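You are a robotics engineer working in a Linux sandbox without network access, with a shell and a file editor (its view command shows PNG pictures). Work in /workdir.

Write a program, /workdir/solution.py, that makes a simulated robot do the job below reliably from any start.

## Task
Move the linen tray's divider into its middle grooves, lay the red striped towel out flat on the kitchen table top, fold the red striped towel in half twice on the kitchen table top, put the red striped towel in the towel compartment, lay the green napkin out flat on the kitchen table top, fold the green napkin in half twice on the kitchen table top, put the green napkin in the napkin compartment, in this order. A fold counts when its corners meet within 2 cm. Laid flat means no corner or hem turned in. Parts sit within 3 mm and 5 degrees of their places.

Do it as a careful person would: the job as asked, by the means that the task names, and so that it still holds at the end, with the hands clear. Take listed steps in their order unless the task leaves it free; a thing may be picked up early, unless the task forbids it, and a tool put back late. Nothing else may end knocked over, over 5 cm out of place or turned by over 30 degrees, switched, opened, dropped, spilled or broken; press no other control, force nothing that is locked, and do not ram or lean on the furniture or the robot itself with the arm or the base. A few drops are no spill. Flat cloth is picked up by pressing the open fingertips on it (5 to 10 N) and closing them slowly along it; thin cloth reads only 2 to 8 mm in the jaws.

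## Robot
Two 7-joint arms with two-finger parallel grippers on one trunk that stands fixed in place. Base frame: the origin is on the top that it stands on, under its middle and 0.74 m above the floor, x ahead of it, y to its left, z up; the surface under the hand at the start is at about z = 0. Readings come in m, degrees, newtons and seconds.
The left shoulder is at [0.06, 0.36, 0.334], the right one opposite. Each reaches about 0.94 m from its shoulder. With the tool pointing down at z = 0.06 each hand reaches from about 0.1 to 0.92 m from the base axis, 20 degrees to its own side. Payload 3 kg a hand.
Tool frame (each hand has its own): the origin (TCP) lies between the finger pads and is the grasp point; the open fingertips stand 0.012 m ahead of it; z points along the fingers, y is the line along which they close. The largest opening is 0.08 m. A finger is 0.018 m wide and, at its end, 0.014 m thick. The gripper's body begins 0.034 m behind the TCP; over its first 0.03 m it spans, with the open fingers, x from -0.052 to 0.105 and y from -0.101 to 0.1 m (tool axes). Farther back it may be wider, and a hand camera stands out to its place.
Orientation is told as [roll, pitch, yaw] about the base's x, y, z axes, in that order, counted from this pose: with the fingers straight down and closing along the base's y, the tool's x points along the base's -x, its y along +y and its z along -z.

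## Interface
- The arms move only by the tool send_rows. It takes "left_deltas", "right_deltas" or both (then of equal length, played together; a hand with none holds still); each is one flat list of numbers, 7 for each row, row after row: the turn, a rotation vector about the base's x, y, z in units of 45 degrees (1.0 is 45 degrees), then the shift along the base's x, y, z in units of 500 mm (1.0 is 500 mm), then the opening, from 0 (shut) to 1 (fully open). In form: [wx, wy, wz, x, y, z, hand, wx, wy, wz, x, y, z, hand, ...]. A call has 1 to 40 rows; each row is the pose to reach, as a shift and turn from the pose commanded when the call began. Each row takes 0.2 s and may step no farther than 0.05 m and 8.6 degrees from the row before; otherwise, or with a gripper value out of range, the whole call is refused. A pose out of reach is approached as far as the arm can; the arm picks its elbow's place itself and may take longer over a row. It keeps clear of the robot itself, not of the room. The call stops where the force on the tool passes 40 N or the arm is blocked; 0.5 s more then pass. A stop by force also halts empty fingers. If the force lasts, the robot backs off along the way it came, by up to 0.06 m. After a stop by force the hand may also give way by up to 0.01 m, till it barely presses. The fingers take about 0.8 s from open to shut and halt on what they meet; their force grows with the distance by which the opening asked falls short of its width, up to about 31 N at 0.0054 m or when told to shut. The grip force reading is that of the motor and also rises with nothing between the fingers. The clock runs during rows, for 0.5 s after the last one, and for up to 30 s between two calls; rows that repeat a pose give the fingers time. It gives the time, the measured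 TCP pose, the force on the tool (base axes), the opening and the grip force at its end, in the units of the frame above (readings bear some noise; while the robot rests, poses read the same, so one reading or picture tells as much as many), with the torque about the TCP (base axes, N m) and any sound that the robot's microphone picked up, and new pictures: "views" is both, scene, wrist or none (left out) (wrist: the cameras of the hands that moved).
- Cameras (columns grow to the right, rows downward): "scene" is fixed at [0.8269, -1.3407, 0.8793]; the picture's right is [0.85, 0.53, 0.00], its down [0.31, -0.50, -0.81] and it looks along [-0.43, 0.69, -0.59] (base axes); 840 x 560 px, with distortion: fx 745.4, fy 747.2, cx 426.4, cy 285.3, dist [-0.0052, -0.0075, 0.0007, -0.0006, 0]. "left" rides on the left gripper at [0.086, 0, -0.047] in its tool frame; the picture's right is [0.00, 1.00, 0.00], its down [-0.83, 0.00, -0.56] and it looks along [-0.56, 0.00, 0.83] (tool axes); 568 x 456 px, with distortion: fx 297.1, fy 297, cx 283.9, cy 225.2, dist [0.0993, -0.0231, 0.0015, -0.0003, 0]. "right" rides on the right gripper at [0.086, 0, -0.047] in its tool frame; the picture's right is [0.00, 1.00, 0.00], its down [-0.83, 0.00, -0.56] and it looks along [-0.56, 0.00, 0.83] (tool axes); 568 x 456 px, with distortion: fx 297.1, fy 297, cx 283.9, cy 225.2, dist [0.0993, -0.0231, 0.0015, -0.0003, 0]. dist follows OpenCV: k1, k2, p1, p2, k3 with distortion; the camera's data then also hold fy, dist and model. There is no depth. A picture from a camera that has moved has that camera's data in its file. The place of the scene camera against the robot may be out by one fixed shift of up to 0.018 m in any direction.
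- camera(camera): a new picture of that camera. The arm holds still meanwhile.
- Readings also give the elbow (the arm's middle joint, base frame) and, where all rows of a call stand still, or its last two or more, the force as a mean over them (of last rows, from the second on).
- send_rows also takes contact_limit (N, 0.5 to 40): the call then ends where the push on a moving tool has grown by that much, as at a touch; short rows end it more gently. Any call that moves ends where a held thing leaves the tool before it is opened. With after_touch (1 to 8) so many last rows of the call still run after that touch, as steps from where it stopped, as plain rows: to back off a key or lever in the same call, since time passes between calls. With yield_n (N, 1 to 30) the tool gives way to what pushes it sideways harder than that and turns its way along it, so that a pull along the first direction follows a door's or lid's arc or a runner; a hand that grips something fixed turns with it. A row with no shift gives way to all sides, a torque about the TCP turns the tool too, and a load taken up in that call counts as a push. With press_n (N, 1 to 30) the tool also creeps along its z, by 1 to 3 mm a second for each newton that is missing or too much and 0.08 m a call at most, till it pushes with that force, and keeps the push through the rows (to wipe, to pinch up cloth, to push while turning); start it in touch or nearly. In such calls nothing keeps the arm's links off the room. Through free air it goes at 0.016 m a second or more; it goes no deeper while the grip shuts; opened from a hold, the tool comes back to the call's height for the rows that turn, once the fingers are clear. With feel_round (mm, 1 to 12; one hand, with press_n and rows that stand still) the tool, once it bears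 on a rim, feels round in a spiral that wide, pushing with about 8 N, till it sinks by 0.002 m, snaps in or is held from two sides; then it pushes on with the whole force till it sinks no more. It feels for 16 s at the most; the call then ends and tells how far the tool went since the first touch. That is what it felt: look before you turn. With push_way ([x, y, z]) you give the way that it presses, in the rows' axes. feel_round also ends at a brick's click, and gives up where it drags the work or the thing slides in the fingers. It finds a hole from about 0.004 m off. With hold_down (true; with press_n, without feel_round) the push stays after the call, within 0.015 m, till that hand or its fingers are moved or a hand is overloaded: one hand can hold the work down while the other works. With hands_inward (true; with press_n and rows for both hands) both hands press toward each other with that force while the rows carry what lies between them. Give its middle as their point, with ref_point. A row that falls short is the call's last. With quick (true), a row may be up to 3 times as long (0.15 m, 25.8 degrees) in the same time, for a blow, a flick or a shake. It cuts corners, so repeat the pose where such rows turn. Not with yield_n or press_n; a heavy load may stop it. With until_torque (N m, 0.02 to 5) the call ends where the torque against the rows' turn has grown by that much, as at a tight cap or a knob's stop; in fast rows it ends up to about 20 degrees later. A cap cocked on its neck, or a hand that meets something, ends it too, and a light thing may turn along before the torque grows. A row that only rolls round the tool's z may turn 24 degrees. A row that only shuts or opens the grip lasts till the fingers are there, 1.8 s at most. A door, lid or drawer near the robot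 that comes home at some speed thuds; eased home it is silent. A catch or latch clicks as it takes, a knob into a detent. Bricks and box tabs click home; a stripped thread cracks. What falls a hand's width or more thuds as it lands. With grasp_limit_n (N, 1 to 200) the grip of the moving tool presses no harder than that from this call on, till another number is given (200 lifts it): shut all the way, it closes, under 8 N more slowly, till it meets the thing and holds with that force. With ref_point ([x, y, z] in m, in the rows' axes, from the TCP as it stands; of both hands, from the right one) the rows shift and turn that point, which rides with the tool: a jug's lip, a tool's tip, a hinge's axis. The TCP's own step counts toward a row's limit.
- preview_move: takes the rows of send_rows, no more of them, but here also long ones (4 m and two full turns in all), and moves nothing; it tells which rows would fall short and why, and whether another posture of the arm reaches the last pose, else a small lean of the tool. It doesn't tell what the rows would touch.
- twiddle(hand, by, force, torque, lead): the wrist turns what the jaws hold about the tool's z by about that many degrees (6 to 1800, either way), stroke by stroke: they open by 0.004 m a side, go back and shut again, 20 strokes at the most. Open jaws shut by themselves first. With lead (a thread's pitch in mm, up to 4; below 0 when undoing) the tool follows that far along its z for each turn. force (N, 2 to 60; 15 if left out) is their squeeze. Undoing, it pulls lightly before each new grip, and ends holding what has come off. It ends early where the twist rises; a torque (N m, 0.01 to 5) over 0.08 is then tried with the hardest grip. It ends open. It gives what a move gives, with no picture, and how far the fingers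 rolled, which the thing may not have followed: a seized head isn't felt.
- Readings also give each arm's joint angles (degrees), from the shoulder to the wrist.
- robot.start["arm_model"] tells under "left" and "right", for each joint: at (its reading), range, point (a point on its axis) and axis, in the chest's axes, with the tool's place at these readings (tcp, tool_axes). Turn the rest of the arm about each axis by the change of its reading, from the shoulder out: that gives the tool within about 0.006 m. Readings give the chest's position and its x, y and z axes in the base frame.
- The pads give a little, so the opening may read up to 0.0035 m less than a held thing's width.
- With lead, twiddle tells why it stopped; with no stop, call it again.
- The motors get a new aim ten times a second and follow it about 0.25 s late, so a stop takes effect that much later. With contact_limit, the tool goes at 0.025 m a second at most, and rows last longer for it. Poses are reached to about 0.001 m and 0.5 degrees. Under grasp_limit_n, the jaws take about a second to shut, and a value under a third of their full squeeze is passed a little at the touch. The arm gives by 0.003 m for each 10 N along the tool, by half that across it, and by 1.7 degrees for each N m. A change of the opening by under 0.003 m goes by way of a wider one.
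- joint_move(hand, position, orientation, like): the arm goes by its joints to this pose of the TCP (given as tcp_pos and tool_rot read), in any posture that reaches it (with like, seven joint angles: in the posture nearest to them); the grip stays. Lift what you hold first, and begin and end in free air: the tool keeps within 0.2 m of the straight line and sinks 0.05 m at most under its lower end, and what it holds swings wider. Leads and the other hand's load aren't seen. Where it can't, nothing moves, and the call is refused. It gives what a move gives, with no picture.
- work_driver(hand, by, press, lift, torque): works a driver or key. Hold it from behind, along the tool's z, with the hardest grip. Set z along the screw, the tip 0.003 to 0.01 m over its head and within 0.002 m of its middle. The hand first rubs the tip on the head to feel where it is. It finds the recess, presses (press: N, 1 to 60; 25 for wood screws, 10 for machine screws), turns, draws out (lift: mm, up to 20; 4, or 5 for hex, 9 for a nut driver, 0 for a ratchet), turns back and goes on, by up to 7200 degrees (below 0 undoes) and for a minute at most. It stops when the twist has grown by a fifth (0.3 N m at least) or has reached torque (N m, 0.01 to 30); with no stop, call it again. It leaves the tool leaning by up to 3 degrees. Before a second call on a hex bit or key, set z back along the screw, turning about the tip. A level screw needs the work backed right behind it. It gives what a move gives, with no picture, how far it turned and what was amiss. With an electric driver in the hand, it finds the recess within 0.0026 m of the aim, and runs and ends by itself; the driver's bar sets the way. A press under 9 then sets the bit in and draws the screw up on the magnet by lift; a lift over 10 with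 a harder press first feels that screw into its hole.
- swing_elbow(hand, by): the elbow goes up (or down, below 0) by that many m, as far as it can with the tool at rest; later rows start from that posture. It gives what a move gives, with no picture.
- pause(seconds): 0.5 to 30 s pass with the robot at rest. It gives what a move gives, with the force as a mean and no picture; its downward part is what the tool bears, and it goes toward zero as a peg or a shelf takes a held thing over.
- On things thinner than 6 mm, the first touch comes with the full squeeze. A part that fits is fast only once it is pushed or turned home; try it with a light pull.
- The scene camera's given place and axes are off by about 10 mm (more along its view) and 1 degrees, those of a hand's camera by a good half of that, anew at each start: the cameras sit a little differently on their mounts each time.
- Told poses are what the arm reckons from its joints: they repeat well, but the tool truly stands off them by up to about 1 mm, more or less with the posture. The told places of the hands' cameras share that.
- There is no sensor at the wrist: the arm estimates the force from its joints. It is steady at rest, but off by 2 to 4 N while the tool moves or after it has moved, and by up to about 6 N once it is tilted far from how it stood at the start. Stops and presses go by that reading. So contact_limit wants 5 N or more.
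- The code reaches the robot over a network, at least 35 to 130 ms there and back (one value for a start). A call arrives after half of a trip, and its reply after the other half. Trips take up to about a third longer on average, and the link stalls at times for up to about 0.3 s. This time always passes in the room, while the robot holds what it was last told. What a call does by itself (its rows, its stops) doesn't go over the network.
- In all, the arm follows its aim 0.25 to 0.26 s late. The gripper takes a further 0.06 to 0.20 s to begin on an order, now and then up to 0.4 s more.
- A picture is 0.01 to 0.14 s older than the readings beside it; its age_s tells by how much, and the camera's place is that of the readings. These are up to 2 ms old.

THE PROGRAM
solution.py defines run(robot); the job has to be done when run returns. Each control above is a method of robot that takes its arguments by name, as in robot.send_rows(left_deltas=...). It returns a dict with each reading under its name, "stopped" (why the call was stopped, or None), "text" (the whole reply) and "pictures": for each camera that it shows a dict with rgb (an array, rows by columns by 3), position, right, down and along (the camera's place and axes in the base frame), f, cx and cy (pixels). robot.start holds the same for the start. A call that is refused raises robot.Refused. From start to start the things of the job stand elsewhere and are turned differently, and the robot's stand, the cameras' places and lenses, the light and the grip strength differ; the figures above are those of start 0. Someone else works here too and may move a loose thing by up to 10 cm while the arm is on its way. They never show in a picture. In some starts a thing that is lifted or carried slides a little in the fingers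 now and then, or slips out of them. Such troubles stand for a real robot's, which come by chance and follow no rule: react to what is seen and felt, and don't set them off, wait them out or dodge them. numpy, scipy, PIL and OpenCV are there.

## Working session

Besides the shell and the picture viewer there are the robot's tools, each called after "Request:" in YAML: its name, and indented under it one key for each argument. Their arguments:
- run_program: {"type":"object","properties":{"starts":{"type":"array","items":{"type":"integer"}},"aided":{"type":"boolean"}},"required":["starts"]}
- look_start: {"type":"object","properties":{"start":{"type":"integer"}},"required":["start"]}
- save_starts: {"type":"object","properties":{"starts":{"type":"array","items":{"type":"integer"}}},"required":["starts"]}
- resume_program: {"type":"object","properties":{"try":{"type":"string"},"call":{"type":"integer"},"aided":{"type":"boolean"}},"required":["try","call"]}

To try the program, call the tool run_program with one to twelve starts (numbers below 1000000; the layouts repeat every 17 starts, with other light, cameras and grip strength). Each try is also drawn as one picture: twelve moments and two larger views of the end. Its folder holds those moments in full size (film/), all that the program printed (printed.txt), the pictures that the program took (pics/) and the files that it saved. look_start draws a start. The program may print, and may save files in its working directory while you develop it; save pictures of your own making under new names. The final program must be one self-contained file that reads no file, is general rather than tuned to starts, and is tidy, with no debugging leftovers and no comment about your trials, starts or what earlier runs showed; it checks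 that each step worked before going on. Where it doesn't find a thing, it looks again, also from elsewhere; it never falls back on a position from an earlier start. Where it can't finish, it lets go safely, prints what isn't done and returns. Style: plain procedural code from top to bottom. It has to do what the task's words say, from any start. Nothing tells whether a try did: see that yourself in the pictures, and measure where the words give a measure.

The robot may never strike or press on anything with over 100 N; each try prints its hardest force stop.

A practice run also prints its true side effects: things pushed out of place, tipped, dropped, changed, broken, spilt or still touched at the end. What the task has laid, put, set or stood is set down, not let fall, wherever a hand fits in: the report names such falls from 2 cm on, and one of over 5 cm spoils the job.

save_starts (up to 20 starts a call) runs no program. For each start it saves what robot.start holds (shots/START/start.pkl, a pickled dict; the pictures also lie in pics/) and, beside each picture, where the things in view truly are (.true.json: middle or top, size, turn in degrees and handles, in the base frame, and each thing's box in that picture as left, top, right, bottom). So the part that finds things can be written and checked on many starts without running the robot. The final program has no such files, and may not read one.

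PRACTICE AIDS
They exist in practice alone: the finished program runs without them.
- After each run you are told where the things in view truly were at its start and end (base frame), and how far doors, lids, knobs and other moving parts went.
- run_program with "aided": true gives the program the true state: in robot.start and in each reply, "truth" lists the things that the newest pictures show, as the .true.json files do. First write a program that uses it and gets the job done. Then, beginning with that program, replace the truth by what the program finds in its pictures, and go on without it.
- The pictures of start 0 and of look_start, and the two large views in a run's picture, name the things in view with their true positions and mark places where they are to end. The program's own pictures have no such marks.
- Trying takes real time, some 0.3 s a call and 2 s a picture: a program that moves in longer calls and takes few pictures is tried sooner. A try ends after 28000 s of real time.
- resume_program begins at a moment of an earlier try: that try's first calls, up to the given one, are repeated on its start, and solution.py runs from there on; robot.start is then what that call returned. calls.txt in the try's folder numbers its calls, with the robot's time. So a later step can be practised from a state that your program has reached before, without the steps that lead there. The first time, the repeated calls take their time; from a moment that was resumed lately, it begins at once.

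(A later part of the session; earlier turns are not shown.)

```bash
cd /workdir && cat src/c_room.py src/d_hands.py
```

```text
# ---------------------------------------------------------------- seeing the table and the tray

TRAY_LENGTH, TRAY_WIDTH, TRAY_WALL, TRAY_RIM, TRAY_FLOOR = 0.424, 0.276, 0.011, 0.055, 0.006
DIVIDER_TOP = 0.084


def table_edge(pic, box, axis):
    """Where an edge of the table crosses a box: its x (axis 0) or its y (axis 1)."""
    rgb, seen = redraw(pic, grid(box, 0))
    hue, saturation, _ = colours(rgb)
    pale = np.ma.median(np.ma.array(hue / 10 - saturation / 0.2, mask=~seen), axis=1 - axis)
    wood = np.ma.array(wooden(pic, rgb), mask=~seen).mean(axis=1 - axis)
    inner, outer = (np.s_[:-6], np.s_[6:]) if box[2 * axis] > 0 else (np.s_[6:], np.s_[:-6])
    step = (np.ma.minimum(pale[outer] - pale[inner], 3) * wood[inner] * (1 - wood[outer])).filled(0)
    if step.max() < 0.1:
        raise Trouble('an edge of the table was not found')
    return box[2 * axis] + (np.argmax(step) + 3) * MM


def in_tray(tray, along, sideways, z):
    """Points given in the tray's own axes."""
    along, sideways, z = np.broadcast_arrays(along, sideways, z)
    xy = tray['middle'] + along[..., None] * tray['along'] + sideways[..., None] * across(tray['along'])
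    return np.concatenate([xy, z[..., None]], -1)


def over_tray(p, margin=0.0):
    d = np.asarray(p)[..., :2] - S['tray']['middle']
    along = S['tray']['along']
    return (np.abs(d @ along) < TRAY_LENGTH / 2 + margin) & (np.abs(d @ across(along)) < TRAY_WIDTH / 2 + margin)


def lightness(pic, points):
    rgb, seen = redraw(pic, points)
    return np.log(rgb[..., 1] + 6), seen


def rim_fit(pic, middle, angle, reach, cell):
    """The best place near middle for the tray's rim, a light band on all four sides, at one angle, and how well it fits."""
    tray = {'middle': middle, 'along': toward(angle)}
    m, n, r, w = [int(round(size / cell)) for size in (TRAY_LENGTH / 2, TRAY_WIDTH / 2, reach, TRAY_WALL)]
    i, j = np.ogrid[-m - r - 4:m + r + 5, -n - r - 4:n + r + 5]
    light, seen = lightness(pic, in_tray(tray, i * cell, j * cell, TRAY_RIM))
    di, dj = [np.clip(d * MM / cell, -0.03, 0.03) * morph(seen, cv2.MORPH_ERODE, 3) for d in np.gradient(blur(light, 1))]
    di, dj = cv2.blur(di.astype(np.float32), (2 * n + 1, 1)), cv2.blur(dj.astype(np.float32), (1, 2 * m + 1))
    i, j = np.ogrid[m + 4:m + 2 * r + 5, n + 4:n + 2 * r + 5]
    sides = [di[i - m, j] - di[i - m + w, j], di[i + m - w, j] - di[i + m, j],
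             dj[i, j - n] - dj[i, j - n + w], dj[i, j + n - w] - dj[i, j + n]]
    fit = blur(np.prod(np.maximum(sides, 0.001), axis=0) ** 0.25, 0.7) / 0.06
    a, b = np.unravel_index(np.argmax(fit), fit.shape)
    return float(fit[a, b]), angle, in_tray(tray, (a - r) * cell, (b - r) * cell, 0.0)[:2]


def see_tray(pic):
    """The tray's middle and its long direction, or None."""
    fit, angle, middle = max((rim_fit(pic, pic['position'][:2], a, 0.16, 2 * MM) for a in range(-44, 45, 2)), key=lambda f: f[0])
    fit, angle, middle = max((rim_fit(pic, middle, angle + a, 0.006, MM) for a in np.arange(-2, 2.1, 0.25)), key=lambda f: f[0])
    log('tray', fit, angle, middle)
    return {'middle': middle, 'along': toward(angle)} if fit > 0.35 else None


def trough(values, offsets, width):
    """The offset of the trough that runs through a grid of values (a row for each offset), and its depth."""
    profile = np.median(values, axis=1)
    cells = int(width / (offsets[1] - offsets[0]))
    smooth = np.convolve(profile, np.ones(cells) / cells, 'same')
    contrast = np.minimum(np.roll(smooth, cells), np.roll(smooth, -cells)) - smooth
    k = 2 * cells + np.argmax(contrast[2 * cells:-2 * cells])
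    near = np.s_[k - cells:k + cells + 1]
    weight = np.clip((smooth[k] + contrast[k] - profile[near]) / max(contrast[k], 1e-3) - 0.3, 1e-6, 0.4)
    return float(weight @ offsets[near] / weight.sum()), float(contrast[k])


def see_grooves(pic, tray):
    """The tray's place, refined on its pair of middle grooves; None if they do not show."""
    offsets = np.arange(-0.03, 0.03, 0.00025)
    ends = []
    for side in (-1, 1):
        wall = side * (TRAY_WIDTH / 2 - 0.009)
        light, _ = lightness(pic, in_tray(tray, offsets[:, None], wall, np.linspace(0.025, 0.05, 12)))
        offset, contrast = trough(light, offsets, 0.007)
        log('groove', offset, contrast)
        if contrast < 0.12:
            return None
        ends.append(in_tray(tray, offset, wall, 0.0)[:2])
    return {'middle': (ends[0] + ends[1]) / 2, 'along': -across(unit(ends[1] - ends[0]))}


def see_divider(pic, tray):
    """Roughly how far along the tray the divider stands: where it is much redder than the tray."""
    offsets = np.arange(-TRAY_LENGTH / 2, TRAY_LENGTH / 2, MM)
    rgb, _ = redraw(pic, in_tray(tray, offsets[:, None], np.linspace(-0.1, 0.1, 40), DIVIDER_TOP - 0.004))
    hue = np.median(colours(rgb)[0], axis=1)
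    brown = np.flatnonzero(hue < 0.6 * hue.min() + 0.4 * np.median(hue))
    log('divider', offsets[brown[[0, -1]]], np.median(hue) - hue.min())
    if np.median(hue) - hue.min() < 5:
        return None
    eye = (pic['position'][:2] - tray['middle']) @ tray['along']
    ends = offsets[brown[[0, -1]]] + [0.003, -0.003]
    return float(ends[np.argmax(np.abs(ends - eye))])


def see_divider_edge(pic, tray, rough):
    """From straight above: how far along the tray the divider's top edge is, or None."""
    offsets = np.arange(rough - 0.025, rough + 0.025, 0.00025)
    rgb, _ = redraw(pic, in_tray(tray, offsets[:, None], np.linspace(-0.04, 0.04, 40), DIVIDER_TOP))
    offset, contrast = trough(colours(rgb)[0], offsets, 0.006)
    log('divider edge', offset, contrast)
    return offset if contrast > 3 else None


def word_match(ink, word):
    """How much a patch of ink, with its line running along the rows, looks like a word."""
    page = cv2.putText(np.zeros((90, 400), np.uint8), word, (10, 70), cv2.FONT_HERSHEY_SIMPLEX, 2, 255, 7)
    x, y, w, h = cv2.boundingRect(page)
    page = blur(cv2.resize(page[y:y + h, x:x + w], ink.shape[::-1], interpolation=cv2.INTER_AREA), 1.5)
    return max(np.corrcoef(blur(ink, 1.5).ravel(), view.ravel())[0, 1] for view in (page, page[::-1, ::-1]))


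def read_labels(pic, tray):
    """For each cloth, the half of the tray that bears its label: 1 for the far one, -1 for the near one."""
    votes = 0
    for half in (-1, 1):
        along, sideways = np.meshgrid(half * 0.055 + np.arange(-0.04, 0.04, MM), np.arange(-0.11, 0.11, MM), indexing='ij')
        light = blur(lightness(pic, in_tray(tray, along, sideways, TRAY_FLOOR))[0], 0.7)
        ink = cv2.morphologyEx(light, cv2.MORPH_BLACKHAT, np.ones((9, 9), np.uint8))
        x, y, w, h = cv2.boundingRect(morph(ink > 0.4 * np.percentile(ink, 98), cv2.MORPH_OPEN, 1).astype(np.uint8))
        ink = np.minimum(ink[y:y + h, x:x + w], 0.6 * np.percentile(ink, 98))
        votes += half * (word_match(ink, 'TOWELS') - word_match(ink, 'NAPKINS'))
        log('label', half, w, h, word_match(ink, 'TOWELS'), word_match(ink, 'NAPKINS'))
    return {'towel': 1 if votes > 0 else -1, 'napkin': -1 if votes > 0 else 1}


# ---------------------------------------------------------------- looking about

PARKED = {'left': way((0.46, 0.64, 0.30), -60, WIDE), 'right': way((0.48, -0.48, 0.30), 0, WIDE)}


def rise(hands, z, opening=None):
    ways = {hand: [way(at(tcp(hand), max(z, tcp(hand)[2])), None, opening)] for hand in hands}
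    if any(tcp(hand)[2] < z - 0.01 for hand in hands):
        move(**ways)


def station(**places):
    """Send the named hands to their waypoints and park the other, keeping over whatever is on the table."""
    ways = {hand: [places.get(hand, PARKED[hand])] for hand in HANDS}
    ways = {hand: w for hand, w in ways.items() if gap(w[0][0], tcp(hand)) > 0.003 or abs(w[0][1] - S['aim'][hand][0]) > 1}
    if ways:
        rise(ways, 0.16)
        move(**ways)
    for hand in ways:
        raise_elbow(hand, 35)


def view_of(hand, spot, height=0.40):
    r, direction = radius(hand, spot), bearing(hand, spot)
    out = np.clip(r + 0.06, 0.38, 0.58)
    return viewpoint(at(SHOULDER[hand] + out * toward(direction), height), direction, max(0, heading([height, r + 0.06 - out])))


def box_round(p, half):
    return p[0] - half, p[0] + half, p[1] - half, p[1] + half


def bench():
    """The middle of the free table top that both hands reach."""
    return np.array([S['table']['front'] - 0.17, S['table']['left'] - 0.22])


def find(cloth, tag='find'):
    """The cloth's outline as seen from above, wherever it lies on the table."""
    places = [(0.36, -0.68), bench(), (0.1, -0.7), (0.36, -0.35), S['tray']['middle'], (0.22, 0.1)]
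    for spot in S['last seen'][cloth] + places:
        for _ in range(3):
            hand = 'left' if spot[1] > -0.25 else 'right'
            station(**{hand: view_of(hand, spot, 0.44 if hand == 'left' else 0.38)})
            shape = see_cloth(picture(hand, tag), cloth, box_round(spot, 0.33))
            if shape is None or shape['area'] < 0.004:
                break
            if not shape['cut'] or gap(shape['middle'], spot) < 0.03:
                S['last seen'][cloth] = [shape['middle']]
                return shape
            spot = shape['middle']
    raise Trouble(f'the {cloth} is nowhere to be seen')


def survey():
    """Calibrate the hand cameras on the table's grain and measure the table."""
    views = {'left': [((0.42, 0.33, 0.40), -45, 0), ((0.42, 0.20, 0.26), 45, 20), ((0.45, 0.42, 0.22), -135, 30)],
             'right': [((0.40, -0.50, 0.42), -30, 0), ((0.42, -0.52, 0.28), 60, 25), ((0.45, -0.35, 0.25), -90, 30)]}
    boxes = {'left': (0.15, 0.62, 0.03, 0.55), 'right': (0.12, 0.62, -0.85, -0.22)}
    pics = {hand: [] for hand in HANDS}
    for k in range(3):
        station(**{hand: viewpoint(*views[hand][k]) for hand in HANDS})
        for hand in HANDS:
            pics[hand].append(picture(hand, 'cal'))
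    for hand in HANDS:
        learn_wood(pics[hand][0], boxes[hand])
        S['mount'][hand] = mount_error(pics[hand], boxes[hand])
    over_bench = remount(pics['left'][0], S['mount']['left'])
    station(left=tray_view((0.35, -0.1)), right=view_of('right', (0.33, -0.68)))
    S['table'] = {'front': table_edge(over_bench, (0.45, 0.8, 0.15, 0.4), 0),
                  'left': table_edge(over_bench, (0.25, 0.5, 0.4, 0.75), 1),
                  'right': table_edge(picture('right', 'edge'), (0.1, 0.55, -1.05, -0.7), 1)}
    log('table', S['table'], S['wood'])


# ---------------------------------------------------------------- the divider

DIVIDER_GRIP = 0.06  # the height at which the fingers take the standing divider
GROOVE_SEARCH = [(0, 0, 0), (0, 0, -0.5), (0, 0, 0.5), (-1.2, 0, 0), (1.2, 0, 0), (0, -1.5, 0), (0, 1.5, 0), (0, 0, -1), (0, 0, 1),
                 (-2.2, 0, 0), (2.2, 0, 0), (0, -3, 0), (0, 3, 0), (0, -5, 0), (0, 5, 0), (0, 0, 0)]  # mm along, mm across, degrees


def tray_view(spot):
    return viewpoint((spot[0], spot[1] + 0.03, 0.40), -90, 3)


def find_tray():
    """Measure the tray's place; returns the picture that shows it."""
    spots = [S['tray']['middle']] if 'tray' in S else []
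    for spot in spots + [(0.35, -0.1), (0.35, 0.08), (0.3, -0.17)]:
        station(left=tray_view(spot))
        pic = picture('left', 'tray')
        tray = see_tray(pic)
        if tray:
            S['tray'] = tray
            return pic
    raise Trouble('the tray is nowhere to be seen')


def lower_divider(xy, lowest, step, limit):
    """Lower the held divider; returns whether it got down without meeting anything."""
    why = play(plan({'left': [way(at(xy, lowest), lean=(0, 0))]}, step, 0), contact_limit=limit)
    log('lowered', lowest, st('left'))
    if not holding('left'):
        raise Trouble('the divider slipped out')
    return not why or tcp('left')[2] < lowest + 0.002


def level_divider(seated):
    """Press the divider, tilted in the fingers, level on the table; returns the hand's height with the divider home."""
    spot, high = bench() - [0.05, 0.08], seated + TRAY_RIM + 0.035
    go('left', *[way(at(p, z), lean=(0, 0)) for p, z in ((tcp('left'), high), (spot, high), (spot, seated + 0.025))], step=0.03)
    lower_divider(spot, seated - 0.025, 0.004, 16)
    seated = tcp('left')[2] + TRAY_FLOOR
    go('left', way(at(spot, seated + TRAY_RIM + 0.015), lean=(0, 0)), step=0.03)
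    return seated


def seat_divider(tray, aim, yaw):
    """Lift the gripped divider over the rim and lower it into the grooves at aim, trying round about if it catches."""
    seated = tcp('left')[2]
    for along, sideways, turn in GROOVE_SEARCH:
        xy = aim + MM * (along * tray['along'] + sideways * across(tray['along']))
        on_rim = seated + TRAY_RIM - TRAY_FLOOR
        go('left', way(at(tcp('left'), max(tcp('left')[2], on_rim + 0.012)), lean=(0, 0)), step=0.02)
        go('left', way(at(xy, on_rim + 0.012), yaw + turn, lean=(0, 0)), way(at(xy, on_rim + 0.006), lean=(0, 0)), step=0.02)
        if lower_divider(xy, on_rim - 0.008, 0.002, 6) and lower_divider(xy, seated - 0.001, 0.03, 14):
            log('SEAT', along, sideways, turn, 'yes')
            return
        log('SEAT', along, sideways, turn, 'no')
        seated = level_divider(seated)
    raise Trouble('the divider would not go into its grooves')


def move_divider(tray, rough):
    yaw = heading(tray['along']) - 90
    go('left', way(in_tray(tray, rough, 0.0, 0.15), yaw, 0.04, (0, 0)))
    exact = see_divider_edge(picture('left', 'div'), tray, rough)
    if exact is None or abs(exact - rough) > 0.006:
        raise Trouble('the divider is not where it was seen')
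    go('left', way(in_tray(tray, exact, 0.0, DIVIDER_GRIP), lean=(0, 0)), step=0.03, ease=2)
    grip(['left'], 0)
    log('div grip', st('left'), S['now']['left_tool_rot'], yaw)
    if jaws('left') < 0.003:
        raise Trouble('the fingers missed the divider')
    seat_divider(tray, tcp('left')[:2] - exact * tray['along'], yaw)


def set_divider():
    """Move the divider into the middle grooves and see that it stands there."""
    for attempt in range(6):
        pic = find_tray()
        rough = see_divider(pic, S['tray'])
        if rough is None:
            continue
        if attempt and abs(rough) < 0.008:
            S['half'] = read_labels(pic, S['tray'])
            return
        tray = see_grooves(pic, S['tray']) or S['tray']
        try:
            move_divider(tray, see_divider(pic, tray) or rough)
        except Trouble as trouble:
            log('TROUBLE', trouble)
            if holding('left'):
                lower_divider(tcp('left'), DIVIDER_GRIP - 0.01, 0.03, 6)
                raise
        finally:
            grip(['left'], 0.04)
    raise Trouble('the divider is not in its middle grooves')


# ---------------------------------------------------------------- taking hold of cloth

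PINCH_Z = 0.014
PINCH = 0.05  # the opening from which a single layer is pinched up


def can_press(hand, p, yaw, lean):
    return (abs(yaw - bearing(hand, p) + 45 * SIDE[hand]) < 160 and radius(hand, p) > 0.345 and reaches(hand, p, lean)
            and headroom(p, yaw, lean) > 0.004)


def level_lean(hand, p, yaw):
    """A lean that keeps both fingertips level and lets the hand press at a place; None if there is none."""
    leans = (leaning(yaw, degrees) for degrees in sorted(range(-39, 22, 3), key=abs))
    return next((lean for lean in leans if can_press(hand, p, yaw, lean)), None)


def pinch_at(hand, edge, inward, yaw=None):
    """The waypoint for pinching a cloth at a point of its edge, closing across it; None if out of reach."""
    opening = D['opening']
    p = at(edge + inward * (opening / 2 + D['overlap']), PINCH_Z)
    if not over_table(at(edge, 0), 0.002) or over_tray(p, 0.045):
        return None
    easiest = easy_yaw(hand, p, heading(inward) + 90, 180)
    for yaw in [easiest, easy_yaw(hand, p, easiest + 180)] if yaw is None else [easy_yaw(hand, p, yaw)]:
        lean = level_lean(hand, p, yaw)
        if lean is not None:
            return way(p, yaw, opening, lean)
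    return None


def above(spot, height):
    return way(spot[0] + height * UP, spot[1], spot[3], spot[2])


def still_there(hand, cloth, shape, p):
    """Whether the cloth under the hand still lies as it was seen."""
    pic = picture(hand, 'hover')
    points = grid(box_round(p, 0.07), 0.002)[::2, ::2]
    rgb, seen = redraw(pic, points)
    before, now = lookup(shape, shape['mask'], points[..., :2]), dyed(pic, cloth, *colours(rgb))
    gone, come = morph(before, cv2.MORPH_ERODE, 5) & seen, ~morph(before, cv2.MORPH_DILATE, 10) & seen
    log('still there', now[gone].mean() if gone.any() else None, now[come].mean() if come.any() else None)
    return (not gone.any() or now[gone].mean() > 0.4) and (not come.any() or now[come].mean() < 0.3)


def approach(cloth, shape, spots):
    """Bring the open hands just over their spots, making sure on the way that the cloth has not been moved."""
    rise(spots, 0.1)
    move(**{hand: [way(at(spot[0], max(0.12, tcp(hand)[2] - 0.12)), spot[1], spot[3]), above(spot, 0.086)] for hand, spot in spots.items()})
    if not all(still_there(hand, cloth, shape, spot[0]) for hand, spot in spots.items()):
        raise Trouble(f'the {cloth} has been moved')
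    move(step=0.03, **{hand: [above(spot, 0.022)] for hand, spot in spots.items()})


def squeeze_fully(hand):
    """Shut the jaws afresh if they do not hold with their full force."""
    for _ in range(2):
        if holding(hand) and squeeze(hand) < 15:
            play({hand: [here(hand, jaws(hand) + 0.003), here(hand, 0), here(hand, 0)]})
            log('RESHUT', st(hand))


def press_shut(hand, spot, force=8, rows=6, slide=0.0, tilt=0.0):
    """Press the open fingertips on the cloth and close them along it, shifting by slide and leaning by tilt meanwhile."""
    lowest = 0.009 * abs(tool_axes(*spot[1:3])[2, 0]) + (spot[3] / 2 + 0.007) * abs(tool_axes(*spot[1:3])[2, 1])
    play(plan({hand: [above(spot, lowest + 0.0005)]}, 0.006, 2))
    for _ in range(3):
        p, yaw, lean, _ = here(hand)
        left = min(jaws(hand) / spot[3], 1)
        shares = left * np.array([0, 0, *np.linspace(0, 1, rows + 1), 1])
        if not play({hand: [(p + share * slide, yaw, lean + share * tilt, (left - share) * spot[3]) for share in shares]}, press_n=force):
            break
    log('pressed', st(hand))
    grip([hand], 0)
    squeeze_fully(hand)
    log('PINCH', 'ok' if holding(hand) else 'MISS', st(hand))


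def pinch(cloth, shape, **spots):
    """Pinch the cloth up at a spot for each named hand. The hands stay down."""
    approach(cloth, shape, spots)
    for hand, spot in spots.items():
        press_shut(hand, spot)
    return all(holding(hand) for hand in spots)


def let_go(hands, opening=PINCH, sweep=None):
    """Open low over the table and come away, on request first stroking the held edge flat along a direction."""
    play({hand: [here(hand, opening)] * 2 for hand in hands})
    if sweep is not None:
        move(step=0.012, **{hand: [way(tcp(hand) + at(sweep, 0), lean=S['aim'][hand][1])] for hand in hands})
    move(step=0.02, **{hand: [way(tcp(hand) + 0.05 * UP, lean=S['aim'][hand][1])] for hand in hands})


def pull_taut(least, most):
    """Draw the left hand away from the right until the cloth between them is taut; returns a span just short of that."""
    direction = unit(tcp('left') - tcp('right'))
    go('left', way(tcp('right') + least * direction, lean=S['aim']['left'][1]), step=0.02)
    before = np.array(S['now']['right_contact_force'])
    log('taut from', least, st('left'), st('right'))
    for limit in (6, 7, 8):
        why = play(plan({'left': [way(tcp('right') + most * direction, lean=S['aim']['left'][1])]}, 0.02, 0), contact_limit=limit)
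        pull = (np.array(S['now']['right_contact_force']) - before) @ direction
        log('TAUT', gap(tcp('left'), tcp('right')), pull, st('left'), st('right'))
        if not why or pull > 1.5:
            break
    if not (holding('left') and holding('right')):
        raise Trouble('the cloth slipped out')
    return gap(tcp('left'), tcp('right')) - 0.006
```

```bash
cd /workdir && cat src/e_spread.py
```

```text
# ---------------------------------------------------------------- laying a cloth out

SIZE = {'towel': (0.42, 0.30), 'napkin': (0.32, 0.32)}
INSET = 0.02  # how far from an edge's end a hand takes it


def hem_beside(shape, index, side, distance):
    """The outline's point at a distance from one of its points, the way into the cloth there, and how crooked it is."""
    line = shape['outline']
    steps = side * np.arange(int(distance / MM) - 25, int(distance / MM) + 16)
    middle, direction, scatter = line_through(line[(index + steps) % len(line)])
    stray = abs((line[index] - middle) @ across(direction))
    return line[(index + steps[25]) % len(line)], side * across(direction), scatter / 0.002 + stray / 0.012


def corner_grips(corners):
    """Ways to take a cloth by a corner, each as its flaw, the point of the edge and the way into the cloth."""
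    return [(corner['flaw'], corner['at'], unit(corner['back'] + corner['ahead'])) for corner in corners]


def first_grips(shape, cloth, corners):
    """The towel is best taken by a corner; the napkin a little beside one, so that its free corners come to lie apart."""
    grips = [(flaw + 1.5 * (cloth == 'napkin'), edge, inward) for flaw, edge, inward in corner_grips(corners)]
    for corner in corners:
        for side in (-1, 1):
            edge, inward, crooked = hem_beside(shape, corner['index'], side, 0.065)
            grips.append((corner['flaw'] + crooked + 2 * (cloth == 'towel'), edge, inward))
    return grips


def outer_grips(shape, centre):
    """Ways to take a cloth anywhere on its outline, the farther from a centre the better."""
    grips = []
    for index in range(0, len(shape['outline']), 15):
        edge, inward, crooked = hem_beside(shape, index, 1, 0.025)
        if not lookup(shape, shape['unseen'], edge):
            grips.append((gap(edge, centre), edge, inward))
    farthest = max([distance for distance, _, _ in grips], default=0)
    return [(6 + 50 * (farthest - distance), edge, inward) for distance, edge, inward in grips]


def pinch_edge(hand, cloth, shape, grips):
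    """Pinch the cloth up by the best of the grips that has not been tried in vain; returns whether it holds."""
    for flaw, edge, inward in sorted(grips, key=lambda g: g[0]):
        spot = pinch_at(hand, edge, inward, heading(inward) - 90) if hand == 'left' else None
        spot = spot or pinch_at(hand, edge, inward)
        if spot and all(gap(spot[0], old) > 0.015 for old in S['tried']):
            break
    else:
        return False
    log('edge spot', flaw, spot[0], spot[1], truth(cloth)[0])
    S['tried'].append(spot[0])
    if pinch(cloth, shape, **{hand: spot}):
        go(hand, way(tcp(hand) + 0.04 * UP), step=0.015)
        squeeze_fully(hand)
    if not holding(hand):
        let_go([hand])
    return holding(hand)


def hang_up(cloth):
    """Lift the cloth by the right hand and bring it over the bench; returns how far down it hangs."""
    p, height = tcp('right'), np.hypot(*SIZE[cloth]) + 0.1
    place = bench() + [0.02, -0.05]
    go('left', viewpoint(at(place + [0, 0.4], 0.42), -90, 62))
    out = SHOULDER['right'] + max(0.42, radius('right', p)) * toward(bearing('right', p))
    path = [way(at(out, 0.25)), way(at(out, height))]
    if p[1] < -0.25:
        path = [way(at(out, 0.25)), way((0.40, -0.6, height - 0.05), 0), way((0.46, -0.25, height), 30)]
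    S['last seen'][cloth] = [bench()]
    go('right', *path, way(at(place, height), 60), ease=5)
    squeeze_fully('right')
    rest(1.0)
    lowest = hanging_end(picture('left', 'rough'), cloth, tcp('right'))
    log('HANG', lowest and height - lowest, st('right'), truth(cloth)[0])
    if lowest is None or height - lowest < 0.26:
        raise Trouble(f'the {cloth} does not hang freely from the hand')
    return height - lowest


def trail(hand, cloth, length):
    """Lower the hanging cloth onto the bench, drawing it toward the hand's own side; the other hand pinches its far end."""
    side, other = SIDE[hand], OTHER[hand]
    x, y = bench() + [0.02, -0.035 - 0.055 * side]
    end = max(length - 0.26, 0.13)
    path = [(-0.03, length + 0.03), (0.07, length - 0.04), (0.07 + 1.2 * (length - 0.04 - end), end)]
    go(hand, *[way((x, y + side * ahead, z)) for ahead, z in path], step=0.03, ease=3)
    S['tried'] = []
    for attempt in range(3):
        go(other, viewpoint((x - 0.02, y - side * 0.14, 0.32), 75 * side, 25))
        shape = see_cloth(picture(other, 'trail'), cloth, (x - 0.2, x + 0.2, *sorted([y - side * 0.2, y + side * 0.22])))
        if shape is None or not holding(hand):
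            break
        far = np.min(side * shape['outline'][:, 1]) + 0.05
        corners = [c for c in shape['corners'] if side * c['at'][1] < far]
        grips = corner_grips(corners) if other == 'left' else first_grips(shape, cloth, corners)
        if pinch_edge(other, cloth, shape, grips + outer_grips(shape, tcp(hand)[:2])):
            return
    raise Trouble(f'the far end of the {cloth} could not be taken')


def pair(right, direction, span, z):
    """Waypoints for both hands, the left one a span from the right, with their cameras on the outside."""
    return {'right': way(at(right, z), direction), 'left': way(at(right + span * toward(direction), z), direction - 180)}


def together(*pairs, **options):
    move(**{hand: [p[hand] for p in pairs] for hand in HANDS}, **options)


def hang_from_left(cloth):
    """The right hand lets go, and the left one lifts the cloth clear of the bench."""
    (x, y), height = bench(), np.hypot(*SIZE[cloth]) + 0.05
    together({'right': way((x, y - 0.2, 0.16), 90), 'left': way((x, y + 0.05, 0.22), -90)}, ease=3)
    go('right', way(at(tcp('right'), 0.07)))
    grip(['right'], WIDE)
    together({'right': way((x, y - 0.4, 0.25)), 'left': way((x + 0.02, y, height))}, ease=3)


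def lay_diagonal(cloth):
    """Stretch the cloth between the hands and draw it in over the table's front edge; the right hand lets go."""
    front, diagonal = S['table']['front'], np.hypot(*SIZE[cloth])
    span = min(gap(tcp('left'), tcp('right')), 0.7 * diagonal) - 0.02
    together(pair(np.array([front - 0.13, 0.1]), 90, span, 0.30), ease=3)
    span = pull_taut(span, diagonal + 0.02) - 0.005
    direction = 70 if cloth == 'towel' else 62
    end = np.array([front - 0.36, S['table']['left'] - 0.38])
    together(*[pair(np.array([front + 0.05, end[1] - 0.05]), 90, span, z) for z in (0.30, 0.09)], ease=3)
    laid = pair(end, direction, span, 0.05)
    together(laid, step=0.028)
    move(right=[way(at(end, 0.02))], left=[way(laid['left'][0] - 0.02 * UP, lean=leaning(direction - 180, 12))])
    let_go(['right'])
    return end


def take_next_corner(cloth, dropped):
    """The right hand takes the corner that lies a long hem away from the one in the left hand."""
    length = SIZE[cloth][0]
    for attempt in range(3):
        go('right', way(at(tcp('right'), 0.15)), viewpoint(at(bench() - [0.13, 0.14], 0.42), 0, 22))
        shape = see_cloth(picture('right', 'diag'), cloth, box_round(bench(), 0.3))
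        if shape is None or not holding('left'):
            break
        diagonal = unit(tcp('left')[:2] - dropped)
        held, choices = tcp('left')[:2] + 0.02 * diagonal, []
        for corner in shape['corners']:
            to_held, misfit = unit(held - corner['at']), abs(gap(held, corner['at']) / length - 0.98)
            along, side = sorted([corner['back'], corner['ahead']], key=lambda edge: -edge @ to_held)
            inward = unit(side - (side @ along) * along)
            spot = pinch_at('right', corner['at'] + INSET * along, inward, heading(inward) + 90 * np.sign(across(inward) @ along))
            log('  corner', corner['at'], corner['flaw'], misfit, along @ to_held, (corner['at'] - held) @ across(diagonal), bool(spot))
            if spot and misfit < 0.14 and abs((corner['at'] - held) @ across(diagonal)) > 0.12:
                choices.append((corner['flaw'] + 15 * misfit + 5 * (1 - along @ to_held), spot))
        flaw, spot = min(choices, key=lambda choice: choice[0], default=(np.inf, None))
        log('NEXT', flaw, truth(cloth))
        if flaw > 4.5:
            break
        if pinch(cloth, shape, right=spot):
            return
        let_go(['right'])
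    raise Trouble(f'no second corner of the {cloth} could be taken')


def open_hem(shape, cloth):
    """The pinches near both ends of the best long hem that lies open to view and in reach, or None."""
    stripes = stripe_directions(shape) if cloth == 'towel' else None
    hems = []
    for right in shape['corners']:
        for left in shape['corners']:
            a, b = right['at'], left['at']
            along, misfit = unit(b - a), abs(gap(a, b) / SIZE[cloth][0] - 0.99)
            if abs(heading(along) - 90) > 65 or misfit > 0.12:
                continue
            line = a + np.linspace(0.06, 0.94, 30)[:, None] * (b - a)
            for inward in (across(along), -across(along)):
                clean = lookup(shape, shape['mask'], line + 0.022 * inward) & ~lookup(shape, shape['mask'], line - 0.018 * inward)
                if cloth == 'towel':
                    clean &= np.abs(wrap(lookup(shape, stripes, line + 0.035 * inward) - heading(along), 180)) < 25
                spots = {'right': pinch_at('right', a + INSET * along, inward, heading(along)),
                         'left': pinch_at('left', b - INSET * along, inward, heading(along) - 180)}
                if all(spots.values()):
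                    hems.append((6 * np.mean(~clean) + right['flaw'] + left['flaw'] + 8 * misfit, spots))
    flaw, spots = min(hems, key=lambda hem: hem[0], default=(np.inf, None))
    log('HEM', flaw, spots and [s[0] for s in spots.values()])
    return spots if flaw < 4.5 else None


def lay_flat(cloth):
    """Lift the cloth by both ends of a hem and draw it in over the table's front edge."""
    front, (length, depth) = S['table']['front'], SIZE[cloth]
    span = min(gap(tcp('left')[:2], tcp('right')[:2]), length - 2 * INSET) - 0.015
    middle = S['table']['left'] - max(length / 2 + 0.015, 0.21)
    S['last seen'][cloth] = [bench()]
    move(step=0.02, **{hand: [way(at(tcp(hand) + 0.008 * unit(tcp(OTHER[hand]) - tcp(hand)), 0.07))] for hand in HANDS})
    for hand in HANDS:
        squeeze_fully(hand)
    together(pair(np.array([front - 0.13, middle - span / 2]), 90, span, depth + 0.05), ease=3)
    span = pull_taut(span, length + 0.01)
    y, near = middle - span / 2, front + 0.018 - depth
    together(*[pair(np.array([x, y]), 90, span, z) for x, z in ((front + 0.05, depth + 0.03), (front + 0.05, 0.08))], ease=3)
    picture('right', 'hung'); log('hung', truth(cloth))
    together(*[pair(np.array([x, y]), 90, span, z) for x, z in ((front - 0.06, 0.06), (near + 0.03, 0.045), (near, 0.019))], step=0.025)
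    let_go(HANDS, PINCH, (-0.03, 0) if D['wipe'] else None)


def fetch(cloth, shape):
    """Bring a cloth that offers no edge to the right hand onto the bench, by a pinch anywhere on it."""
    depth = cv2.distanceTransform(shape['mask'].astype(np.uint8), cv2.DIST_L2, 5)[::12, ::12] * MM
    points = grid(shape['box'], PINCH_Z)[::12, ::12]
    for p in points[depth > 0.01][np.argsort(-depth[depth > 0.01])]:
        tray = S['tray']
        along, sideways = (p[:2] - tray['middle']) @ tray['along'], (p[:2] - tray['middle']) @ across(tray['along'])
        if over_tray(p, 0.045):
            p = p + (TRAY_FLOOR + 0.01) * UP
            if not (0.062 < abs(along) < 0.18 and abs(sideways) < 0.08):
                continue
        for hand in HANDS:
            for yaw in heading(tray['along']) + np.array([0, 180, 90, -90]):
                yaw = easy_yaw(hand, p, yaw)
                if over_table(p, 0.03) and can_press(hand, p, yaw, (0, 0)) and all(gap(p, old) > 0.02 for old in S['tried']):
                    S['tried'].append(p)
                    log('FETCH', hand, p, yaw)
                    station(**{hand: way(at(p, 0.25), yaw, PINCH)})
                    if pinch(cloth, shape, **{hand: way(p, yaw, PINCH, (0, 0))}):
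                        go(hand, way(tcp(hand) + 0.04 * UP), step=0.015)
                    set_down(cloth)
                    return
    S['tried'] = []


def unfurl(cloth, shape):
    """Take a heap up, find two neighbouring corners of it and lay it out by them."""
    if shape['middle'][1] > -0.2:
        station(right=way((0.42, -0.05, 0.25), 45, WIDE))
    tried = len(S['tried'])
    if not pinch_edge('right', cloth, shape, first_grips(shape, cloth, shape['corners']) + outer_grips(shape, shape['middle'])):
        if len(S['tried']) == tried:
            fetch(cloth, shape)
        return
    length, diagonal = hang_up(cloth), np.hypot(*SIZE[cloth])
    trail('right', cloth, length)
    log('SPAN', length / diagonal, truth(cloth)[0], st('left'), st('right'))
    if length < (0.9 if cloth == 'towel' else 0.72) * diagonal:
        hang_from_left(cloth)
        trail('left', cloth, diagonal - 0.02)
    S['tried'] = []
    take_next_corner(cloth, lay_diagonal(cloth))
    lay_flat(cloth)


def set_down(cloth):
    """Bring whatever the hands still hold down on the bench and open them."""
    holders = sorted((hand for hand in HANDS if holding(hand)), key=lambda hand: tcp(hand)[2])
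    low = all(tcp(hand)[2] < 0.03 and over_table(tcp(hand), 0.01) and not over_tray(tcp(hand)) for hand in holders)
    carrier = None if low else holders[-1]
    idle = [hand for hand in HANDS if hand != carrier and S['aim'][hand][2] < 0.02]
    if idle:
        let_go(idle, 0.03)
    if not carrier and gap(tcp('left'), tcp('right')) < 0.25:
        part_hands()
    if carrier:
        rise([OTHER[carrier]], 0.2)
        go(OTHER[carrier], PARKED[OTHER[carrier]])
        S['last seen'][cloth] = [bench()]
        go(carrier, way(at(tcp(carrier), 0.25)), way(at(tcp(carrier), 0.55)), way(at(bench() + [0.05, 0.02], 0.55), -60 * SIDE[carrier]),
           way(at(bench() + [0, -0.1], 0.035)), ease=3)
        let_go([carrier])
```

```bash
cd /workdir && cat src/f_fold.py src/z_dev.py; cat dev/s.py dev/l.py; ls dev runs; nproc
```

```text
# ---------------------------------------------------------------- folding and putting away

CREASE_INSET = 0.015


def folds_shown(shape, cloth):
    """0 for a cloth that lies flat and square to the table, 1 or 2 for one neatly folded so often, else None."""
    fit, (length, depth) = rectangle_of(shape), SIZE[cloth]
    log('RECT', fit['quad'], fit['missing'], fit['stray'], fit['length'], fit['depth'], shape['area'], truth(cloth))
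    if shape['cut'] or fit['missing'].max() > 0.014 or fit['stray'] > 0.016:
        return None
    sizes = [(length, depth), (length / 2, depth), (length / 2, depth / 2)]
    misfits = np.array(sizes) - [fit['length'], fit['depth']]
    return next((folds for folds, misfit in enumerate(misfits) if misfit.min() > -0.015 and misfit.max() < 0.014 + 0.007 * folds), None)


def abreast(middle, direction, span, z, tilt, extra=(0, 0)):
    """Waypoints for both hands on either side of a middle, leaning toward each other by tilt and together by extra."""
    ways = {}
    for hand, yaw in (('right', direction), ('left', direction - 180)):
        ways[hand] = way(at(middle - span / 2 * toward(yaw), z), yaw, None, leaning(yaw, tilt) + extra)
    return ways


def tilt_for(span):
    """Hands that work close together lean toward each other, so that their wrists keep apart."""
    return float(np.clip((0.2 - span) / 0.07, 0, 1)) * D['tilt']


def spots_abreast(right, left, opening, extra=(0, 0)):
    """The pinches at both ends of a line, closing across it; None if they are out of reach."""
    span = gap(right, left) - 2 * CREASE_INSET
    ways = abreast((right + left) / 2, wrap(heading(left - right)), span, PINCH_Z, tilt_for(span), extra)
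    ways = {hand: (*w[:3], opening) for hand, w in ways.items()}
    return ways if all(can_press(hand, *w[:3]) and over_table(w[0], 0.01) for hand, w in ways.items()) else None


def crease_spots(shape, folds):
    """The pinches at both ends of the next crease: the first one runs along x, the second along y."""
    quad = np.roll(rectangle_of(shape)['quad'], 1 - folds, 0)
    return spots_abreast((quad[0] + quad[1]) / 2, (quad[2] + quad[3]) / 2, PINCH)


def pinch_both_layers(hand, spot):
    """Pinch the open edge of a folded cloth, harder and wider until the jaws hold both layers."""
    for k in range(5):
        opening, force, rows = D['two'][(D['first'] + k) % len(D['two'])]
        spot = (*spot[:3], opening)
        play({hand: [here(hand, opening)]})
        press_shut(hand, spot, force, rows)
        picture(hand, 'two'); log('TWO', opening, force, rows, jaws(hand), truth(D['cloth'])[0])
        if jaws(hand) > 0.0032:
            return
        p, yaw, lean, _ = here(hand)
        play({hand: [(at(p, 0.0135) + at(0.001 * share * toward(yaw), 0), yaw, lean, share * opening) for share in (0.25, 0.5, 0.75, 1, 1)]})
        go(hand, above(spot, 0.022), step=0.015)
    raise Trouble('the fingers do not get both layers')


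def part_hands():
    """After working abreast, the left hand leaves first, up and to its own side."""
    go('left', way(tcp('left') + [0.01, 0.08, 0.1], lean=S['aim']['left'][1]))


def lay_along(end, direction, length):
    """The places and heights by which a cloth hanging so far down is laid out behind the hands."""
    return [(end - back * toward(direction), z) for back, z in ((length + 0.035, length + 0.04), (length - 0.005, length), (0.035, 0.05))]


def fold(cloth, shape, folds):
    """Lift the cloth by both ends of its middle line, so that its halves fall together, and lay it down again."""
    spots = crease_spots(shape, folds)
    approach(cloth, shape, spots)
    if folds:
        pinch_both_layers('right', spots['right'])
    else:
        press_shut('right', spots['right'])
    press_shut('left', spots['left'])
    if not all(holding(hand) for hand in HANDS):
        raise Trouble('a pinch missed')
    right, left = tcp('right')[:2], tcp('left')[:2]
    middle, span, half = (right + left) / 2, gap(right, left), SIZE[cloth][folds] / 2
    direction, ahead, tilt, front = 90 * folds, 90 - 90 * folds, tilt_for(span), S['table']['front']
    clear = S['tray']['middle'][1] + TRAY_WIDTH / 2 + 0.105
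    end = np.array([front - 0.042, clear + CREASE_INSET + span / 2] if folds else [front - 0.012 - CREASE_INSET - span / 2, clear + half])
    path = [abreast(middle, wrap(heading(left - right)), span, z, tilt) for z in (0.05, half + 0.04)]
    path += [abreast(p, direction, span, z, tilt, leaning(180, 60 * folds * z)) for p, z in lay_along(end, ahead, half)]
    path += [abreast(end, direction, span, 0.02 + 0.004 * folds, tilt)]
    for ways in path:
        p, yaw, lean, _ = ways['right']
        duck = 0 if folds else D['duck'] * np.clip((p[2] - 0.05) / 0.1, 0, 1)
        ways['right'] = way(p, yaw, None, lean + leaning(90, duck))
    S['last seen'][cloth] = [bench()]
    together(*path[:3], step=0.022, ease=2)
    rest(0.5)
    picture('left', 'hung'); log('FOLD hung', st('left'), st('right'), truth(cloth)[0])
    if not all(holding(hand) for hand in HANDS):
        raise Trouble(f'the {cloth} slipped out')
    together(*path[3:], step=0.022)
    log('FOLD laid', st('left'), st('right'))
    let_go(HANDS, PINCH, 0.025 * toward(ahead) if D['wipe'] else None)
    part_hands()


def carry_spots(shape):
    """The pinches at both ends of the second crease, the far fingers beside the cloth and a little lower."""
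    quad = rectangle_of(shape)['quad']
    inward = across(unit(quad[2] - quad[1]))
    opening, tilt = D['plow']
    return spots_abreast(*(quad[[1, 2]] + (opening / 2 - 0.006) * inward), opening, leaning(heading(inward), tilt))


def put_away(cloth, shape):
    """Take the folded cloth by its crease and lay it into its compartment, from the divider outward."""
    find_tray()
    station(left=view_of('left', bench(), 0.3))
    spots, tray, half = carry_spots(shape), S['tray'], S['half'][cloth]
    approach(cloth, shape, spots)
    inward = across(unit(spots['left'][0] - spots['right'][0]))
    for hand, spot in spots.items():
        press_shut(hand, spot, 8, 5, at(inward * (spot[3] / 2 - 0.002), 0), leaning(heading(inward), 6))
        picture(hand, 'plow'); log('PLOW', jaws(hand), truth(cloth)[0])
    if min(jaws(hand) for hand in HANDS) < 0.0025:
        raise Trouble('a pinch missed')
    right, left = tcp('right')[:2], tcp('left')[:2]
    middle, span, length = (right + left) / 2, gap(right, left), SIZE[cloth][1] / 2
    direction, tilt, high = heading(tray['along']) + 90, tilt_for(span), length + 0.11
    sideways = TRAY_WIDTH / 2 - TRAY_WALL - 0.012 - CREASE_INSET - span / 2 if half < 0 else 0.0
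    end = in_tray(tray, half * (length + 0.004 + 0.012 * (half > 0)), sideways, 0.0)[:2]
    path = lay_along(end, direction - 90 * half, length - 0.012)
    path = [(middle, 0.05), (middle + 0.06 * inward, high), (path[1][0], high)] + [(path[1][0] - half * 0.008 * tray['along'], length + 0.02)] \
        + [(p, z + 0.012) for p, z in path[1:]] + [(end, 0.032)]
    path = [abreast(p, direction, span, z, tilt) for p, z in path]
    for ways in path[2:] if half < 0 else []:
        p, yaw, lean, _ = ways['right']
        ways['right'] = way(p, yaw, None, lean + leaning(180, D['bias']))
    S['last seen'][cloth] = [tray['middle']]
    together(*path[:3], step=0.025, ease=3)
    rest(1.0)
    picture('left', 'carry'); log('CARRY', st('left'), st('right'), truth(cloth)[0])
    if not all(holding(hand) for hand in HANDS):
        raise Trouble(f'the {cloth} slipped out')
    together(*path[3:], step=0.018)
    picture('left', 'put'); log('PUT', st('left'), st('right'), truth(cloth)[0])
    play({hand: [here(hand, 0.03)] * 2 for hand in HANDS})
    together({hand: way(tcp(hand) + 0.02 * UP, lean=S['aim'][hand][1]) for hand in HANDS}, path[4], step=0.025)
    part_hands()


def stowed(cloth):
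    """Whether the cloth lies neatly folded in its compartment."""
    pic = find_tray()
    middle = in_tray(S['tray'], S['half'][cloth] * 0.103, 0.0, 0.0)
    shape = see_cloth(pic, cloth, box_round(middle, 0.15), TRAY_FLOOR + 0.005)
    log('STOWED', truth(cloth))
    return shape is not None and (folds_shown(shape, cloth) == 2 or D['lenient'])


def do_cloth(cloth):
    """Look at the cloth and do its next step, until it lies in its compartment. A spoilt step is done afresh."""
    S['tried'] = []
    folded = relaid = 0
    for attempt in range(30):
        if S['now']['clock'] > D['until']: return
        shape = find(cloth)
        folds = folds_shown(shape, cloth)
        log('STATE', folds, folded, relaid)
        try:
            if folds == folded == 2 and carry_spots(shape):
                put_away(cloth, shape)
                if stowed(cloth):
                    return
            elif folds in (0, 1) and folds <= folded and crease_spots(shape, folds):
                folded, relaid = folds + 1, 0
                fold(cloth, shape, folds)
            else:
                folded = 0
                hem = open_hem(shape, cloth) if relaid < 3 and shape['area'] > 0.62 * np.prod(SIZE[cloth]) else None
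                relaid = relaid + 1 if hem else 0
                if not hem:
                    unfurl(cloth, shape)
                elif pinch(cloth, shape, **hem):
                    lay_flat(cloth)
                else:
                    raise Trouble('a pinch missed')
        except Trouble as trouble:
            log('TROUBLE', trouble, st('left'), st('right'))
            recover(cloth)
    raise Trouble(f'the {cloth} is not folded and put away')


def recover(cloth):
    for attempt in range(3):
        try:
            return set_down(cloth)
        except Trouble as trouble:
            log('TROUBLE in set_down', trouble, st('left'), st('right'))
    grip(HANDS, PINCH)


def run(robot):
    S.update({'robot': robot, 'now': {k: v for k, v in robot.start.items() if k != 'pictures'}, 'aim': {}, 'wood': {},
              'mount': {hand: np.zeros(6) for hand in HANDS}, 'last seen': {'towel': [], 'napkin': []}})
    for hand in HANDS:
        read_aim(hand, 0, WIDE)
    dev_start(robot)
    try:
        survey()
        set_divider()
        do_cloth(D['cloth'])
    except Exception:
        log(traceback.format_exc())


import time, pickle, traceback
D = {'t0': time.time(), 'n': 0, 'calls': 0, 'truth': None, 'lane': 0}
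def log(*a):
    def plain(x):
        if isinstance(x, (np.ndarray, float, np.floating)): return np.round(x, 4).tolist()
        if isinstance(x, (list, tuple)): return [plain(y) for y in x]
        if isinstance(x, dict): return {k: plain(y) for k, y in x.items()}
        return x
    t = ' '.join(str(plain(x)) for x in a)
    if D.get('quiet'): return
    with open('log.txt', 'a') as f: f.write(f"[{time.time()-D['t0']:.0f}s {S['now']['clock']:.1f} c{D['calls']}] {t}\n")
def st(h):
    L = S['now']
    return f"{h[0].upper()} {np.round(L[h+'_tcp_pos'],3).tolist()} {[int(x) for x in L[h+'_tool_rot']]} F{[int(x) for x in L[h+'_contact_force']]} w{L[h+'_gripper_width']} g{L[h+'_grasp_force']:.0f} q{[int(x) for x in L[h+'_joint angles']]}"
def dev_call(reply):
    D['calls'] += 1
    if S['now']['clock'] > D['until'] + 45: raise SystemError('dev clock cap')
    if reply.get('truth'): D['truth'] = reply['truth']
def dev_save(pic, tag):
    D['n'] += 1
    png = cv2.imencode('.png', pic['rgb'][:, :, ::-1])[1]
    keep = {k: v for k, v in S.items() if k not in ('robot', 'now')}
    pickle.dump({'pic': {**pic, 'rgb': None}, 'png': png, 'truth': D['truth'], 'S': keep, 'calls': D['calls'],
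                 'now': {k: v for k, v in S['now'].items() if k not in ('arm_model', 'truth')}}, open(f"s{D['n']:03d}_{pic['hand']}_{tag}.pkl", 'wb'))
def truth(cloth):
    for t in D['truth'] or []:
        if cloth in t['name'] and 'own_corners' in t: return np.array(t['own_corners']), t['lies_open']
    return np.zeros((4, 3)), None
LAYOUTS = [0.3734, 0.3442, 0.3581, 0.4321, 0.4224, 0.4454, 0.4293, 0.3984, 0.3761, 0.4456, 0.3932, 0.3126, 0.3457, 0.4309, 0.3882, 0.3931, 0.3596]
LAYOUTZ = [0.3248, 0.306, 0.3199, 0.3388, 0.314, 0.3119, 0.3562, 0.2675, 0.283, 0.3378, 0.2905, 0.3486, 0.3541, 0.3414, 0.2712, 0.261, 0.2641]
D.update(opening=0.05, overlap=-0.003, wipe=False, cloth='towel', duck=25, tilt=5, bias=12, plow=(0.04, 5), first=0, lenient=True, until=400,
         two=[(0.08, 10, 8), (0.06, 20, 6), (0.08, 20, 8), (0.07, 10, 1), (0.065, 12, 7)])
def layout(robot):
    p = robot.start['right_tcp_pos']
    return int(np.argmin(np.hypot(np.array(LAYOUTS) - p[0], np.array(LAYOUTZ) - p[2])))
def dev_start(robot):
    k = layout(robot); j = k // 2
    D.update(lane=k, cloth=['towel', 'napkin'][k % 2], wipe=j in (1, 2, 5), first=j % 5, plow=[(0.04, 5), (0.05, 7)][j in (2, 3, 4)])
    if j % 2: D.update(opening=0.056, overlap=0.004)
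    if k in (0, 1): GROOVE_SEARCH.insert(0, [(0, 0, 1.5), (0, 3, 0)][k])
    log('lane', {x: D[x] for x in ('lane', 'cloth', 'opening', 'wipe', 'first', 'plow')})
import re,sys
# compact story: s.py run starts
run=sys.argv[1]
for k in sys.argv[2].split(','):
    t=open(f'/workdir/runs/{int(run):03d}_start{k}/log.txt').read()
    t=re.sub(r'\n(?!\[\d+s )',' ',t); t=re.sub(r'\s{2,}',' ',t); t=t.replace('np.float64','').replace(', ',',')
    out=[]
    for l in t.split('\n'):
        m=re.match(r'\[\d+s (\d+)\.\d c(\d+)\] +(.*)',l)
        if not m: continue
        c,n,b=m.groups(); w=b.split(' ')
        f=lambda x:x.replace('0.','.')
        if w[0]=='lane': out.append(re.sub("[{}']",'',b[5:])[:90]+'\n ')
        elif w[0]=='SEAT': out.append('seat:'+w[-1])
        elif w[0]=='PINCH': out.append(w[2]+re.search(r' w(\S+)',b).group(1).replace('0.00','').replace('0.0','X') if w[1]=='ok' else w[2]+'miss')
        elif w[0]=='STATE': out.append(f'\n  {c}s[{w[1]}]')
        elif w[0]=='HANG': out.append('hang'+f(w[1][:5]))
        elif w[0] in('HEM','NEXT'): out.append(w[0].lower()+w[1][:3])
        elif w[0]=='edge': out.append('e'+w[2][:3])
        elif w[0]=='TAUT': out.append('T'+f(w[1][:5]))
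        elif w[0]=='TROUBLE': out.append('!'+re.sub(r' [LR] \[.*','',b[8:])[:70]+'!')
        elif w[0]=='!!' and 'as much as' not in b: out.append('('+('reach:'+re.sub(r'.*can: ','',b)[:60] if 'out of reach' in b else b[3:75])+')')
        elif w[0]=='Traceback': out.append('TB '+b[-110:])
        elif w[0] in('FOLD','TWO','PLOW','CARRY','PUT','STOWED','FETCH','RESHUT','hung'): out.append(w[0])
        elif w[0].isupper() and w[0] not in('RECT','SPAN'): out.append(f(b[:40]))
    print('==',k,' '.join(out))
import re,sys
# usage: l.py run starts(comma) include-regex [width]
run=sys.argv[1]; inc=sys.argv[3]; W=int(sys.argv[4]) if len(sys.argv)>4 else 220
for k in sys.argv[2].split(','):
    t=open(f'/workdir/runs/{int(run):03d}_start{k}/log.txt').read()
    t=re.sub(r'\n(?!\[\d+s )',' ',t); t=re.sub(r'\s{2,}',' ',t); t=t.replace('np.float64','').replace('array','').replace(', ',',').replace(' ,',',').replace('0.','.')
    print('==',k)
    for l in t.split('\n'):
        if re.search(inc,l): print(re.sub(r'^\[\d+s ','[',l)[:W])
dev:
base.py
cal_test.py
chroma.py
dry.py
e1.py
e2.py
e3.py
e4.py
g.py
kin.py
l.py
lib.py
mont.py
o.py
off.py
s.py
see.py
t1.py
x1.py
x2.py
x3.py
xb.py

runs:
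002_start0
003_start0
003_start1
003_start2
003_start3
004_start0
004_start1
004_start10
004_start11
004_start12
004_start14
004_start15
004_start16
004_start3
004_start4
004_start7
004_start8
005_start0
005_start1
005_start10
005_start11
005_start2
005_start3
005_start4
005_start5
005_start6
005_start7
005_start8
005_start9
006_start0
006_start1
006_start10
006_start11
006_start2
006_start3
006_start4
006_start5
006_start6
006_start7
006_start8
006_start9
007_start1
008_start1
009_start1
010_start0
010_start1
010_start10
010_start11
010_start2
010_start3
010_start4
010_start5
010_start6
010_start7
010_start8
010_start9
011_start0
011_start1
011_start10
011_start11
011_start2
011_start3
011_start4
011_start5
011_start6
011_start7
011_start8
011_start9
012_start0
012_start1
012_start10
012_start11
012_start2
012_start3
012_start4
012_start5
012_start6
012_start7
012_start8
012_start9
2
```

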